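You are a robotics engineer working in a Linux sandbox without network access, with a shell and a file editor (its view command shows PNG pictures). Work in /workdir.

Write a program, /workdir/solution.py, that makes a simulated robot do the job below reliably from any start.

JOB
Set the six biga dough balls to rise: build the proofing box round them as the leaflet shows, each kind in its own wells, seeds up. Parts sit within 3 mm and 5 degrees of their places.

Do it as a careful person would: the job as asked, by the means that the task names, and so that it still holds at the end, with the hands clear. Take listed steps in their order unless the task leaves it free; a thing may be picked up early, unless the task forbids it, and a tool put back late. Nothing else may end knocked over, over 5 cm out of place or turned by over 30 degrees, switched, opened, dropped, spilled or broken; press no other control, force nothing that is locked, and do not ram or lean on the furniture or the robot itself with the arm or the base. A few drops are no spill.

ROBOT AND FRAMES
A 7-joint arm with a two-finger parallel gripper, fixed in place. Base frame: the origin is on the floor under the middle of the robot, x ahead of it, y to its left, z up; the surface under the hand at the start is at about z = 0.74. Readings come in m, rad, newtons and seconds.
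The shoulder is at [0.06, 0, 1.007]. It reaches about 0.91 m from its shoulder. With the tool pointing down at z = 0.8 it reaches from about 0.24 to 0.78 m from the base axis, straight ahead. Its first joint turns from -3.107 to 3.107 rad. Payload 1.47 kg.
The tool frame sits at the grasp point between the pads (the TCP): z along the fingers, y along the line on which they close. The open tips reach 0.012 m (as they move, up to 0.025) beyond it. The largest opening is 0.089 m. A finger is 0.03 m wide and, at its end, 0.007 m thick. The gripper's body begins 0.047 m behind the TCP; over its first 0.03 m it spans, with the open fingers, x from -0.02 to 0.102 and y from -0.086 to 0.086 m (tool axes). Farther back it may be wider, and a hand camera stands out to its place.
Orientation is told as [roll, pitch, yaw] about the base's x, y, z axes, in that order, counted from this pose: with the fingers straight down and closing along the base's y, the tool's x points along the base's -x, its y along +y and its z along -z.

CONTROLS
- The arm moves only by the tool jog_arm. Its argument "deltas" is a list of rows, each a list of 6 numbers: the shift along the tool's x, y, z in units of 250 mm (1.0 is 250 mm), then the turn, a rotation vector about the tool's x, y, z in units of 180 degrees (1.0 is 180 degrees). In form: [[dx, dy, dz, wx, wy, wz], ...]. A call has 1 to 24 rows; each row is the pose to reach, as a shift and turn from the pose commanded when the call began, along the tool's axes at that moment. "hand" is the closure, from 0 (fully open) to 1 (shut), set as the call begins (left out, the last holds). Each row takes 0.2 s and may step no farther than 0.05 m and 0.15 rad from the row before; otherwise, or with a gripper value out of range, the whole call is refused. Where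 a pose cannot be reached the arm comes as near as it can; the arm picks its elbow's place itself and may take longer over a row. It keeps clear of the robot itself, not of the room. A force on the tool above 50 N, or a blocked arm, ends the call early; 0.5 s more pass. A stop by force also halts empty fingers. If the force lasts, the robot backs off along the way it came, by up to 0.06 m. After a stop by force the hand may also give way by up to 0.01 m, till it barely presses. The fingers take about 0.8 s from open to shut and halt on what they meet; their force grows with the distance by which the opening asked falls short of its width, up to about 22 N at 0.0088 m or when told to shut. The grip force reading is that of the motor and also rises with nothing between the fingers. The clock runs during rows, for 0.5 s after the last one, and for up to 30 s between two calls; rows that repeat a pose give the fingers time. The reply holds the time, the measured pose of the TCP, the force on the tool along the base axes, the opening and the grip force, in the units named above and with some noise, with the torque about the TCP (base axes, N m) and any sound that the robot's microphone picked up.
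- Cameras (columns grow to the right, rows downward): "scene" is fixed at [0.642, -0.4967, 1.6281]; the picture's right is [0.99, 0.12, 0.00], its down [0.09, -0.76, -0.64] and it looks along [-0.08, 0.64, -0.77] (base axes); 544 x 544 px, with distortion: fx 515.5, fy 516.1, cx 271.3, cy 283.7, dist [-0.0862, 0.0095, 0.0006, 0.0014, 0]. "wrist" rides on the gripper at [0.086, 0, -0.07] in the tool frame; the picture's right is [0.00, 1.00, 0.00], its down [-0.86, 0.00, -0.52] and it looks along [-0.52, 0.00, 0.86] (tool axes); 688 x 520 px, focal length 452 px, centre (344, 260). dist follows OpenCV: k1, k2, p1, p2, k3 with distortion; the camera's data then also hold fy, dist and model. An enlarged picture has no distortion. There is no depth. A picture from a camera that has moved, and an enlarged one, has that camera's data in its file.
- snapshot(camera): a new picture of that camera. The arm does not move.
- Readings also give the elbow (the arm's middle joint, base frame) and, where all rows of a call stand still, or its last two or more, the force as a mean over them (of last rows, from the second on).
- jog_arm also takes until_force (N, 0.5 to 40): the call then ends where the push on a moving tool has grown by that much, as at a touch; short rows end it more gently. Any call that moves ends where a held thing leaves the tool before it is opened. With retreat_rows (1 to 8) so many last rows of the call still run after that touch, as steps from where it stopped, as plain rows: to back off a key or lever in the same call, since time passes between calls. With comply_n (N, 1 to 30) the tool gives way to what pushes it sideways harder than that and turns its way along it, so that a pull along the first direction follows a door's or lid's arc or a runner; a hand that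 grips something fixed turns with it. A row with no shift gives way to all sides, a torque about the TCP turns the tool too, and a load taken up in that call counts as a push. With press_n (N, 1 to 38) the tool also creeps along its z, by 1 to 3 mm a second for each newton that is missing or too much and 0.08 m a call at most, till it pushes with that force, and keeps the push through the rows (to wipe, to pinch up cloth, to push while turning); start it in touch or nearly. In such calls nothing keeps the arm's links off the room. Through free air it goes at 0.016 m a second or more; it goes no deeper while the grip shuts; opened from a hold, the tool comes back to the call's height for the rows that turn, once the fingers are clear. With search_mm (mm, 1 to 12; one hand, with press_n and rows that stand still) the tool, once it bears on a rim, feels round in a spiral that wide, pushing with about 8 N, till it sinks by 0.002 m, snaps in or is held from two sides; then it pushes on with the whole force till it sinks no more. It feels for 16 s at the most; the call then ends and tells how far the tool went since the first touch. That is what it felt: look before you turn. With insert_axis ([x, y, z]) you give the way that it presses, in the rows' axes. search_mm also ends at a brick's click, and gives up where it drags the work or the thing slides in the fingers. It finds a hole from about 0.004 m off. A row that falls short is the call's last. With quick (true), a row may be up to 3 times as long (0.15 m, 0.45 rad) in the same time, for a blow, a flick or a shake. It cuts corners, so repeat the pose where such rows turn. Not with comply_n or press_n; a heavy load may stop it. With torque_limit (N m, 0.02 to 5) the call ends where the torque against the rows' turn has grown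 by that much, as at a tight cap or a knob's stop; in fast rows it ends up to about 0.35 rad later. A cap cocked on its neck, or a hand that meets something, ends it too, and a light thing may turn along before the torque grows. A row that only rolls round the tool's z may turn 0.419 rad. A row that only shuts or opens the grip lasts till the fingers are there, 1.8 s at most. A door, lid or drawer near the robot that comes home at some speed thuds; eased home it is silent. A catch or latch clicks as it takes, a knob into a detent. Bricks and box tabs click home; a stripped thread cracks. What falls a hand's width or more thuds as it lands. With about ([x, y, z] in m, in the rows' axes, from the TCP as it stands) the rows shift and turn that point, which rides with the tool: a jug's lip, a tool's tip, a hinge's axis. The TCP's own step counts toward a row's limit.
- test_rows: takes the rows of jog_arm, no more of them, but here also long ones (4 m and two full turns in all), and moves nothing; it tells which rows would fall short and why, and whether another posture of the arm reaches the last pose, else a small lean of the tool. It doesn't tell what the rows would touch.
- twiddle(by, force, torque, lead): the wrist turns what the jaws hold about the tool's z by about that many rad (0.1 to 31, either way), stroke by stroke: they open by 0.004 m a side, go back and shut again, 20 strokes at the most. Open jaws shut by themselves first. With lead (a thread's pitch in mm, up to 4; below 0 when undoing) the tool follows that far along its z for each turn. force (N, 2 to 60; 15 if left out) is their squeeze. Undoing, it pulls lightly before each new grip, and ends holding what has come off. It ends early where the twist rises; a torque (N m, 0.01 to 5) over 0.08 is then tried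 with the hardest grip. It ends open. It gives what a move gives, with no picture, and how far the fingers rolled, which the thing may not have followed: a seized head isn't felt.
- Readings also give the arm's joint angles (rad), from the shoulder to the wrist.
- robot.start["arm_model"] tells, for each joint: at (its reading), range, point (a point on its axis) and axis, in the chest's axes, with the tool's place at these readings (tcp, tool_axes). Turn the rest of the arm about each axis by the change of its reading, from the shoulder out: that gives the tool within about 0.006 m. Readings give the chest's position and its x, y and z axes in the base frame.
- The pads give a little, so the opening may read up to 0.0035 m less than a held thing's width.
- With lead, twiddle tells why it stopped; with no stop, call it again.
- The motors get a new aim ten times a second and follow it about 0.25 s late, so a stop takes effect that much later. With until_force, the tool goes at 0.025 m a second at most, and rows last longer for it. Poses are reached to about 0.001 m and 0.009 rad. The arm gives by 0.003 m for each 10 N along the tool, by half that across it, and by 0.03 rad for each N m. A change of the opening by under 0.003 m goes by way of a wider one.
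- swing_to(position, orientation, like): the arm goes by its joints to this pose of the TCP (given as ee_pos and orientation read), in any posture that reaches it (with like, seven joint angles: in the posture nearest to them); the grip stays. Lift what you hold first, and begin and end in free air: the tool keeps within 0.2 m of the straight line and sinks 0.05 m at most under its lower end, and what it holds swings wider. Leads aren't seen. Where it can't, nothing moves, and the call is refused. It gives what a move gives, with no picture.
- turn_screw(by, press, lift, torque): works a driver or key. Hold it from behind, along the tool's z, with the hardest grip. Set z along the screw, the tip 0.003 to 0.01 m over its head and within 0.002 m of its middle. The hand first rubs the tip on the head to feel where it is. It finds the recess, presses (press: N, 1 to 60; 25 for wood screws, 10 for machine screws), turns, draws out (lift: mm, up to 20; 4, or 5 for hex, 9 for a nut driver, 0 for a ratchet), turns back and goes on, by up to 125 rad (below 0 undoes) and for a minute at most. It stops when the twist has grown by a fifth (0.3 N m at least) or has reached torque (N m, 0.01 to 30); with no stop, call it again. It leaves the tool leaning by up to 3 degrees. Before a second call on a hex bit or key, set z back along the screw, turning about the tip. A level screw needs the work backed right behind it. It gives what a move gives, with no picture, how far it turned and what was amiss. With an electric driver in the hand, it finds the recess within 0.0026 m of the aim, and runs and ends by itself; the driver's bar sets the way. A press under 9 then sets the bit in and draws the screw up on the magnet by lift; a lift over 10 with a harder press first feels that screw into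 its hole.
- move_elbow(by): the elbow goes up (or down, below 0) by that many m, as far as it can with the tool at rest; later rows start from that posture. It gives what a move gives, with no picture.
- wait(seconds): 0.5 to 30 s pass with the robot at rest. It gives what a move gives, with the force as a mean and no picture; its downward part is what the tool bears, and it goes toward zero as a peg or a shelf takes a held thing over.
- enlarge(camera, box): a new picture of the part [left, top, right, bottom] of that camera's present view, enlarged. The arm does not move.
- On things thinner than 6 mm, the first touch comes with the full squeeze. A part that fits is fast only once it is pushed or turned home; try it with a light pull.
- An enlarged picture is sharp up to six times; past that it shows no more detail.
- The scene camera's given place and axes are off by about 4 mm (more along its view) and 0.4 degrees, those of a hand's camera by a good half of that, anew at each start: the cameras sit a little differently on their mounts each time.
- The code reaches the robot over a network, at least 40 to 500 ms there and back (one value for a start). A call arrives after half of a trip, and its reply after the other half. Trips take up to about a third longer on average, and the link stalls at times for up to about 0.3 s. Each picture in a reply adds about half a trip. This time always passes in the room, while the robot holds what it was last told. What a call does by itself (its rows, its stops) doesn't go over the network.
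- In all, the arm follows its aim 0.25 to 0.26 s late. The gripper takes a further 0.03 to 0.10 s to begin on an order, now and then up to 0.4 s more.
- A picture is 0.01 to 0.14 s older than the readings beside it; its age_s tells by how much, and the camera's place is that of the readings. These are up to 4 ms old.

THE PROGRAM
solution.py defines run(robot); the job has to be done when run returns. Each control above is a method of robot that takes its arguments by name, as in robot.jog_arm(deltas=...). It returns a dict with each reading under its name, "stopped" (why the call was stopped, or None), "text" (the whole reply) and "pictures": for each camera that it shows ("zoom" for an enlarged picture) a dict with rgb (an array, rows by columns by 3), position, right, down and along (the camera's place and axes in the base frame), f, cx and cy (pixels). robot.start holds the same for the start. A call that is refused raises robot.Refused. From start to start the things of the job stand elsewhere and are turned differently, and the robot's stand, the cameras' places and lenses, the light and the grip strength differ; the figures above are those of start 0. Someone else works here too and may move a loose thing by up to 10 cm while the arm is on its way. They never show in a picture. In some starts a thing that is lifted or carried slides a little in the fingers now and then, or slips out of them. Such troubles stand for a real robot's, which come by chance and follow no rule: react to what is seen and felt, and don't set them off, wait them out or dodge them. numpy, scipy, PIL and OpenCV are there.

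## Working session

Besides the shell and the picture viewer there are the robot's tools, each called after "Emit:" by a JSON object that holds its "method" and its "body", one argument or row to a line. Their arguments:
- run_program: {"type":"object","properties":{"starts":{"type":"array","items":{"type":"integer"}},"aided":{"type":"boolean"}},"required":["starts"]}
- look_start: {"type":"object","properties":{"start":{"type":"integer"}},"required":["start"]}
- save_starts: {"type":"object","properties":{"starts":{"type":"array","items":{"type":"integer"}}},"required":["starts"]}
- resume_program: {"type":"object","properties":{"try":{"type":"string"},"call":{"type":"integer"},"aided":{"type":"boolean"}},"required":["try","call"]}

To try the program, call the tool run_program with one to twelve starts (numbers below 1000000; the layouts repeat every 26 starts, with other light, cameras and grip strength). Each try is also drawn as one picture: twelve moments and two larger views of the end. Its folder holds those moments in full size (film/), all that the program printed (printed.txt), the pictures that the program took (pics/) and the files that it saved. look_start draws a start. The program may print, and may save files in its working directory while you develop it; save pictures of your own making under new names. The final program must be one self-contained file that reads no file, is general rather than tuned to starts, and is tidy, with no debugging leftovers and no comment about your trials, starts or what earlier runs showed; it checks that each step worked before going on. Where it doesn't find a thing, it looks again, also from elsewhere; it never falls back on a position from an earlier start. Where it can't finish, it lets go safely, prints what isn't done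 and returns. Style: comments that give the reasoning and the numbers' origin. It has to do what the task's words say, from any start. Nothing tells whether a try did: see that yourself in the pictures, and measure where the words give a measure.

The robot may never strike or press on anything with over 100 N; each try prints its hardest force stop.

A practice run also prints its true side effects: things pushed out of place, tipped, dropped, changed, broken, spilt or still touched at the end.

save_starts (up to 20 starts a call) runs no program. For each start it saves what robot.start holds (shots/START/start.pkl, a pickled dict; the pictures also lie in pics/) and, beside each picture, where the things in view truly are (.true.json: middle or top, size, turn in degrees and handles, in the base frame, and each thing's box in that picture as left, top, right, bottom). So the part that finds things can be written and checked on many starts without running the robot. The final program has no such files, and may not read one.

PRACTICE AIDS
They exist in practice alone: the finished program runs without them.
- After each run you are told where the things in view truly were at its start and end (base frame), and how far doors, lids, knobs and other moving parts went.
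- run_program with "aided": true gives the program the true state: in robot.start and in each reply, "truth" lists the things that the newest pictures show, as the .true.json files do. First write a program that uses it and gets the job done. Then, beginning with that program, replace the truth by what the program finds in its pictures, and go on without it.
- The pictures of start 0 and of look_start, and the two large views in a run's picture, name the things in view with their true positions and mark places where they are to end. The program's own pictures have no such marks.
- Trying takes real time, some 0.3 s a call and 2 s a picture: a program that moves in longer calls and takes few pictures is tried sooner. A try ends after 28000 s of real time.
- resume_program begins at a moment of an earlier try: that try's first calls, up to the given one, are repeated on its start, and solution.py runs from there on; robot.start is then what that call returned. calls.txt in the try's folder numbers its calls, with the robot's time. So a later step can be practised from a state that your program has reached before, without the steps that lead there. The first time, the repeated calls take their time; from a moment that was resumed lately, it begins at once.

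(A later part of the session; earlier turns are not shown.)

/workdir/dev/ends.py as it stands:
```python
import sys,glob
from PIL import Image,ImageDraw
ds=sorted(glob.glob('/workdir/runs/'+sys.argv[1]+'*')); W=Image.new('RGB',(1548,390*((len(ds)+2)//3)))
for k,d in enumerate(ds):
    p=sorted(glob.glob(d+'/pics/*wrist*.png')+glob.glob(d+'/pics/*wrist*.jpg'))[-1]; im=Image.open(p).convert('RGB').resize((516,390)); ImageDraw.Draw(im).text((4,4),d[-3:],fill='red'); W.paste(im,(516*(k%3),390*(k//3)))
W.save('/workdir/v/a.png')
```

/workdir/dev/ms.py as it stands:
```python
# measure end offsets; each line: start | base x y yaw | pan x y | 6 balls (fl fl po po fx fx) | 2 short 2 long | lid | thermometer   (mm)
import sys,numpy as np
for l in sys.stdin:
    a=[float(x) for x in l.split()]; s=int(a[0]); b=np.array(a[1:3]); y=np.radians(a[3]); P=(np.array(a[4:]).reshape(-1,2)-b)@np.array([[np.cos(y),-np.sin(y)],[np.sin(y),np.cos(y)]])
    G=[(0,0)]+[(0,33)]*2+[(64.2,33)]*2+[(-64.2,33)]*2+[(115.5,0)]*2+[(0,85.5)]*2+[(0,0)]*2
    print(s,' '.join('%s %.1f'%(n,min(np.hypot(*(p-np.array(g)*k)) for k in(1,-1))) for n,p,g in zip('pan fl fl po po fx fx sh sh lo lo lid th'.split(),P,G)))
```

View /workdir/v/a.png

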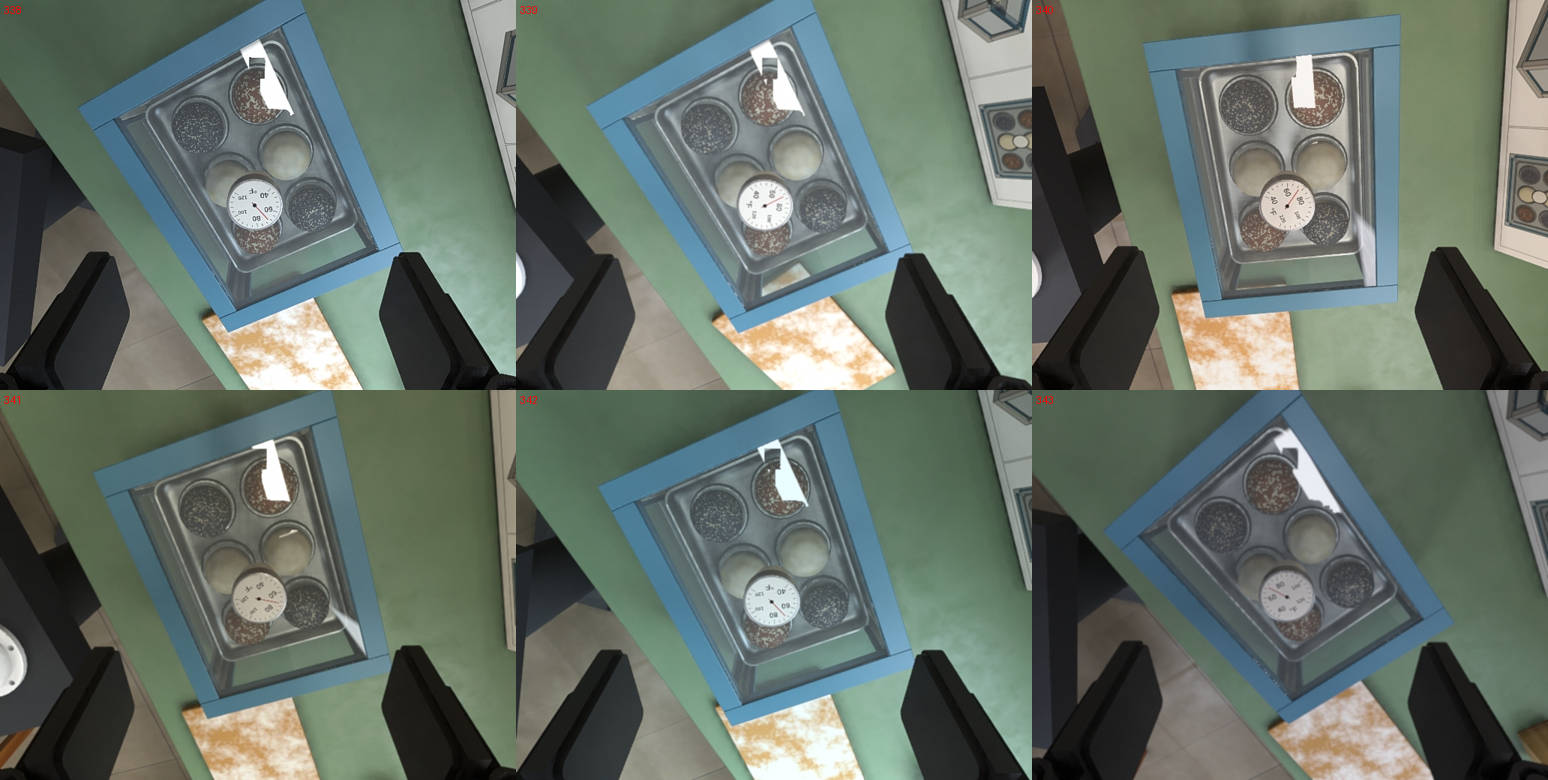

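Emit:
{"method": "run_program", "body": {
  "starts": [344,345,346,361]
}}

```text
start 344: the program ran to its end; ended at 1190 s after 625 calls; force stops 0; side effects: none; picture: runs/050_start344/film.png
truly, at the start (base frame, m): proofing box base middle [0.495, 0.262, 0.799], turned -53.0 degrees; terracotta warming tile middle [0.45, 0.074, 0.748], turned -51.0 degrees; roll pan middle [0.722, 0.123, 0.752], turned -41.0 degrees; wooden rail middle [0.655, 0.364, 0.75], turned -44.0 degrees; wooden rail middle [0.594, 0.371, 0.75], turned -45.0 degrees; floured dough ball middle [0.513, -0.019, 0.77], turned 56.0 degrees; floured dough ball middle [0.793, -0.094, 0.758], turned -47.0 degrees; poppy seed dough ball middle [0.63, -0.112, 0.77], turned 26.0 degrees; poppy seed dough ball middle [0.576, 0.064, 0.77], turned -128.0 degrees; flax seed dough ball middle [0.728, -0.188, 0.758], turned 0.0 degrees; flax seed dough ball middle [0.662, -0.017, 0.77], turned -45.0 degrees; short side pane middle [0.352, 0.495, 0.797], turned -29.0 degrees; short side pane middle [0.371, 0.53, 0.797], turned -29.0 degrees; long side pane middle [0.39, 0.565, 0.797], turned -29.0 degrees; long side pane middle [0.41, 0.6, 0.797], turned -29.0 degrees; proofing box lid middle [0.201, 0.394, 0.759], turned -49.0 degrees
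truly, at the end (base frame, m): proofing box base middle [0.496, 0.262, 0.799], turned -53.0 degrees; roll pan middle [0.496, 0.262, 0.792], turned -53.0 degrees; floured dough ball middle [0.47, 0.243, 0.802], turned 93.0 degrees; floured dough ball middle [0.522, 0.282, 0.802], turned 3.0 degrees; poppy seed dough ball middle [0.558, 0.231, 0.802], turned 4.0 degrees; poppy seed dough ball middle [0.43, 0.294, 0.802], turned -166.0 degrees; flax seed dough ball middle [0.483, 0.334, 0.802], turned 142.0 degrees; flax seed dough ball middle [0.51, 0.19, 0.802], turned 22.0 degrees; short side pane middle [0.564, 0.171, 0.809], turned 37.0 degrees; short side pane middle [0.426, 0.354, 0.809], turned -143.0 degrees; long side pane middle [0.428, 0.21, 0.809], turned -53.0 degrees; long side pane middle [0.564, 0.313, 0.809], turned -53.0 degrees; proofing box lid middle [0.496, 0.262, 0.868], turned 127.0 degrees; dial thermometer middle [0.495, 0.261, 0.865], turned 94.0 degrees; leaflet middle [0.756, 0.452, 0.873], turned -49.0 degrees; slotted pane stand middle [0.38, 0.547, 0.755], turned -29.0 degrees
Trying again: a move ended early (stopped in row 5: the held thing left the tool; the commanded pose is now the measured one).
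Trying again: there is no way to take the dial thermometer.
Trying again: the dial thermometer had to be laid down first.
The proofing box is built round the six dough balls.

start 345: the program ran to its end; ended at 1125 s after 612 calls; force stops 0; side effects: none; picture: runs/050_start345/film.png
truly, at the start (base frame, m): proofing box base middle [0.463, -0.09, 0.799], turned -90.0 degrees; terracotta warming tile middle [0.306, -0.109, 0.748], turned -116.0 degrees; roll pan middle [0.539, -0.367, 0.752], turned -93.0 degrees; wooden rail middle [0.606, -0.035, 0.75], turned -93.0 degrees; wooden rail middle [0.655, -0.115, 0.75], turned -84.0 degrees; floured dough ball middle [0.4, -0.405, 0.77], turned -96.0 degrees; floured dough ball middle [0.683, -0.354, 0.758], turned -38.0 degrees; poppy seed dough ball middle [0.411, -0.289, 0.77], turned -47.0 degrees; poppy seed dough ball middle [0.377, -0.496, 0.77], turned 82.0 degrees; flax seed dough ball middle [0.625, -0.532, 0.758], turned -61.0 degrees; flax seed dough ball middle [0.47, -0.52, 0.758], turned 156.0 degrees; short side pane middle [0.526, 0.2, 0.797], turned -77.0 degrees; short side pane middle [0.565, 0.21, 0.797], turned -77.0 degrees; long side pane middle [0.604, 0.219, 0.797], turned -77.0 degrees; long side pane middle [0.643, 0.228, 0.797], turned -77.0 degrees; proofing box lid middle [0.376, 0.201, 0.759], turned -88.0 degrees
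truly, at the end (base frame, m): proofing box base middle [0.463, -0.09, 0.799], turned -90.0 degrees; roll pan middle [0.463, -0.09, 0.792], turned 90.0 degrees; floured dough ball middle [0.495, -0.091, 0.802], turned -96.0 degrees; floured dough ball middle [0.429, -0.09, 0.802], turned -97.0 degrees; poppy seed dough ball middle [0.43, -0.025, 0.802], turned -137.0 degrees; poppy seed dough ball middle [0.496, -0.155, 0.802], turned -144.0 degrees; flax seed dough ball middle [0.494, -0.026, 0.802], turned -16.0 degrees; flax seed dough ball middle [0.43, -0.154, 0.802], turned -129.0 degrees; short side pane middle [0.464, -0.204, 0.809], turned 0.0 degrees; short side pane middle [0.462, 0.025, 0.809], turned -180.0 degrees; long side pane middle [0.379, -0.089, 0.809], turned -90.0 degrees; long side pane middle [0.548, -0.09, 0.809], turned -90.0 degrees; proofing box lid middle [0.464, -0.09, 0.868], turned -90.0 degrees; dial thermometer middle [0.464, -0.09, 0.865], turned 20.0 degrees; leaflet middle [0.819, -0.085, 0.873], turned -94.0 degrees
Trying again: the dial thermometer had to be laid down first.
The proofing box is built round the six dough balls.

start 346: the program ran to its end; ended at 1098 s after 585 calls; force stops 0; side effects: none; picture: runs/050_start346/film.png
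truly, at the start (base frame, m): proofing box base middle [0.462, 0.264, 0.799], turned -45.0 degrees; terracotta warming tile middle [0.34, 0.181, 0.748], turned -53.0 degrees; roll pan middle [0.723, 0.177, 0.752], turned -43.0 degrees; wooden rail middle [0.546, 0.367, 0.75], turned -42.0 degrees; wooden rail middle [0.58, 0.437, 0.75], turned -59.0 degrees; floured dough ball middle [0.453, 0.079, 0.758], turned -45.0 degrees; floured dough ball middle [0.529, 0.054, 0.77], turned -124.0 degrees; poppy seed dough ball middle [0.583, -0.124, 0.763], turned 62.0 degrees; poppy seed dough ball middle [0.678, -0.176, 0.758], turned 47.0 degrees; flax seed dough ball middle [0.766, -0.125, 0.758], turned 89.0 degrees; flax seed dough ball middle [0.474, -0.022, 0.763], turned 144.0 degrees; short side pane middle [0.321, 0.557, 0.797], turned -44.0 degrees; short side pane middle [0.348, 0.586, 0.797], turned -44.0 degrees; long side pane middle [0.376, 0.615, 0.797], turned -44.0 degrees; long side pane middle [0.404, 0.643, 0.797], turned -44.0 degrees; proofing box lid middle [0.165, 0.453, 0.759], turned -47.0 degrees
truly, at the end (base frame, m): proofing box base middle [0.462, 0.264, 0.799], turned -45.0 degrees; roll pan middle [0.461, 0.263, 0.792], turned -45.0 degrees; floured dough ball middle [0.439, 0.24, 0.802], turned 150.0 degrees; floured dough ball middle [0.485, 0.287, 0.802], turned -124.0 degrees; poppy seed dough ball middle [0.393, 0.287, 0.802], turned 7.0 degrees; poppy seed dough ball middle [0.53, 0.242, 0.802], turned 103.0 degrees; flax seed dough ball middle [0.44, 0.333, 0.802], turned -16.0 degrees; flax seed dough ball middle [0.482, 0.195, 0.802], turned 175.0 degrees; short side pane middle [0.543, 0.182, 0.809], turned 45.0 degrees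; short side pane middle [0.381, 0.346, 0.809], turned -135.0 degrees; long side pane middle [0.402, 0.204, 0.809], turned -45.0 degrees; long side pane middle [0.523, 0.324, 0.809], turned -45.0 degrees; proofing box lid middle [0.461, 0.264, 0.868], turned -45.0 degrees; dial thermometer middle [0.462, 0.263, 0.865], turned -40.0 degrees; leaflet middle [0.708, 0.51, 0.873], turned -45.0 degrees
Trying again: a move ended early (stopped in row 5: the held thing left the tool; the commanded pose is now the measured one).
Trying again: a move ended early (stopped in row 1: the held thing left the tool; the commanded pose is now the measured one).
The proofing box is built round the six dough balls.

start 361: the program ran to its end; ended at 1095 s after 572 calls; force stops 0; side effects: none; picture: runs/050_start361/film.png
truly, at the start (base frame, m): proofing box base middle [0.32, 0.405, 0.799], turned -45.0 degrees; terracotta warming tile middle [0.164, 0.338, 0.748], turned 122.0 degrees; roll pan middle [0.621, 0.293, 0.752], turned -46.0 degrees; wooden rail middle [0.386, 0.536, 0.75], turned 137.0 degrees; wooden rail middle [0.481, 0.554, 0.75], turned -47.0 degrees; floured dough ball middle [0.308, 0.142, 0.763], turned 106.0 degrees; floured dough ball middle [0.704, 0.066, 0.758], turned -122.0 degrees; poppy seed dough ball middle [0.4, 0.128, 0.77], turned -52.0 degrees; poppy seed dough ball middle [0.516, 0.146, 0.77], turned -146.0 degrees; flax seed dough ball middle [0.475, -0.026, 0.762], turned -75.0 degrees; flax seed dough ball middle [0.272, 0.238, 0.758], turned -30.0 degrees; short side pane middle [0.196, 0.655, 0.797], turned -33.0 degrees; short side pane middle [0.218, 0.689, 0.797], turned -33.0 degrees; long side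 pane middle [0.24, 0.722, 0.797], turned -33.0 degrees; long side pane middle [0.262, 0.755, 0.797], turned -33.0 degrees; proofing box lid middle [0.035, 0.58, 0.759], turned -57.0 degrees
truly, at the end (base frame, m): proofing box base middle [0.32, 0.405, 0.799], turned -45.0 degrees; roll pan middle [0.321, 0.405, 0.792], turned -45.0 degrees; wooden rail middle [0.285, 0.37, 0.77], turned 135.0 degrees; floured dough ball middle [0.297, 0.381, 0.802], turned 121.0 degrees; floured dough ball middle [0.344, 0.429, 0.802], turned -152.0 degrees; poppy seed dough ball middle [0.253, 0.428, 0.802], turned -52.0 degrees; poppy seed dough ball middle [0.39, 0.382, 0.802], turned 34.0 degrees; flax seed dough ball middle [0.299, 0.474, 0.802], turned -33.0 degrees; flax seed dough ball middle [0.343, 0.336, 0.802], turned 75.0 degrees; short side pane middle [0.402, 0.324, 0.809], turned -135.0 degrees; short side pane middle [0.24, 0.487, 0.809], turned 45.0 degrees; long side pane middle [0.261, 0.345, 0.809], turned -45.0 degrees; long side pane middle [0.381, 0.465, 0.809], turned -45.0 degrees; proofing box lid middle [0.322, 0.405, 0.868], turned -45.0 degrees; dial thermometer middle [0.322, 0.404, 0.865], turned 109.0 degrees; leaflet middle [0.581, 0.645, 0.873], turned -46.0 degrees
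The proofing box is built round the six dough balls.
```

```bash
cd /workdir; python3 dev/ends.py 050
```

```text
(no output)
```

View /workdir/v/a.png

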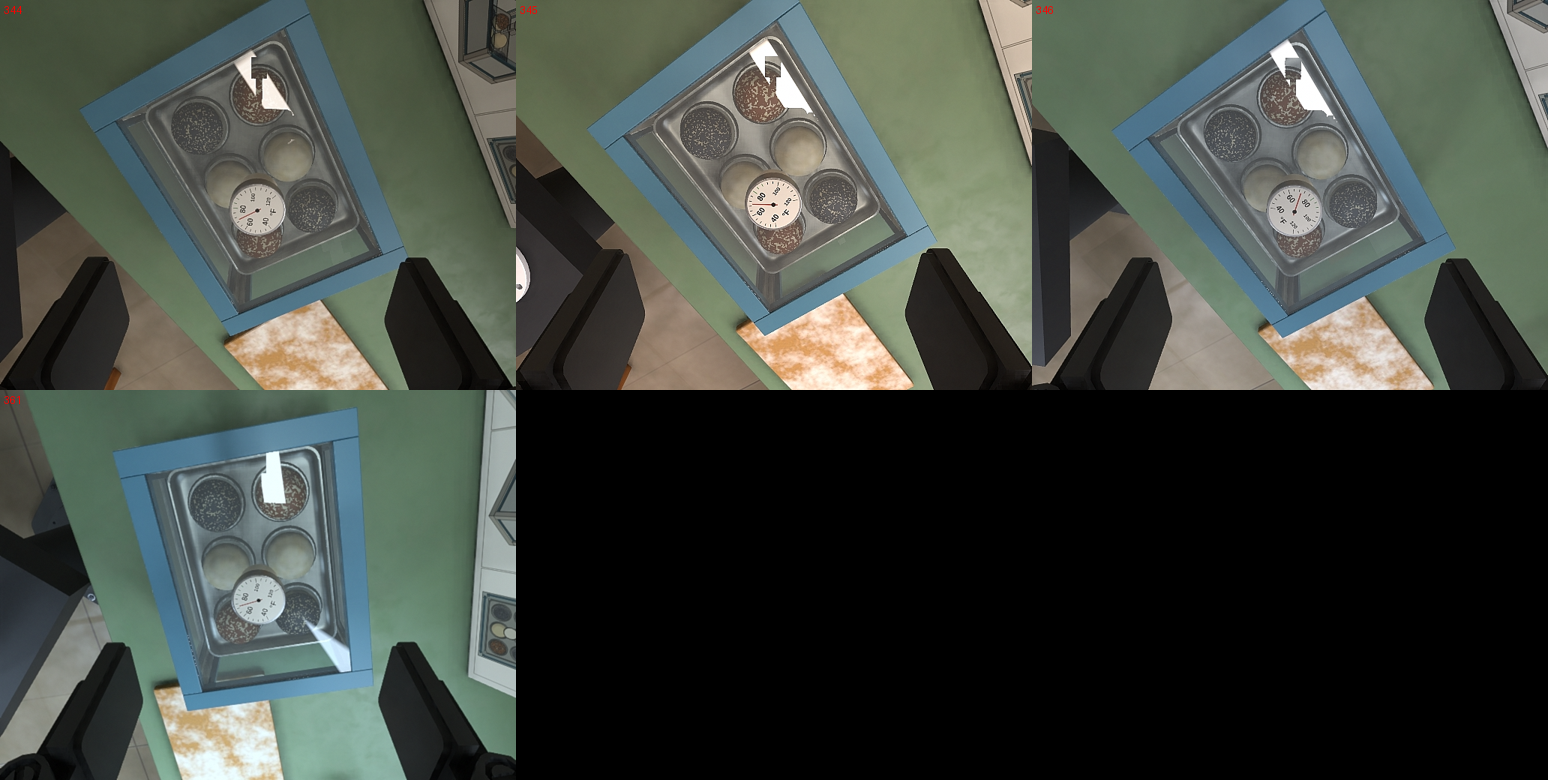

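```bash
cd /workdir; python3 dev/ms.py <<'E'
344 496 262 -53 496 262 470 243 522 282 558 231 430 294 483 334 510 190 564 171 426 354 428 210 564 313 496 262 495 261
345 463 -90 -90 463 -90 495 -91 429 -90 430 -25 496 -155 494 -26 430 -154 464 -204 462 25 379 -89 548 -90 464 -90 464 -90
346 462 264 -45 461 263 439 240 485 287 393 287 530 242 440 333 482 195 543 182 381 346 402 204 523 324 461 264 462 263
361 320 405 -45 321 405 297 381 344 429 253 428 390 382 299 474 343 336 402 324 240 487 261 345 381 465 322 405 322 404
E
```

```text
344 pan 0.0 fl 0.9 fl 0.4 po 3.0 po 1.2 fx 1.1 fx 1.9 sh 2.0 sh 0.5 lo 0.6 lo 0.5 lid 0.0 th 1.4
345 pan 0.0 fl 1.4 fl 1.0 po 0.8 po 0.8 fx 2.0 fx 0.2 sh 1.8 sh 1.1 lo 1.8 lo 0.5 lid 1.0 th 1.0
346 pan 1.4 fl 0.7 fl 0.5 po 1.0 po 0.7 fx 0.3 fx 2.1 sh 0.7 sh 0.7 lo 0.6 lo 0.7 lid 1.0 th 1.0
361 pan 1.0 fl 0.7 fl 0.9 po 2.0 po 1.6 fx 1.1 fx 1.0 sh 0.7 sh 1.7 lo 1.5 lo 0.7 lid 2.0 th 2.2
```

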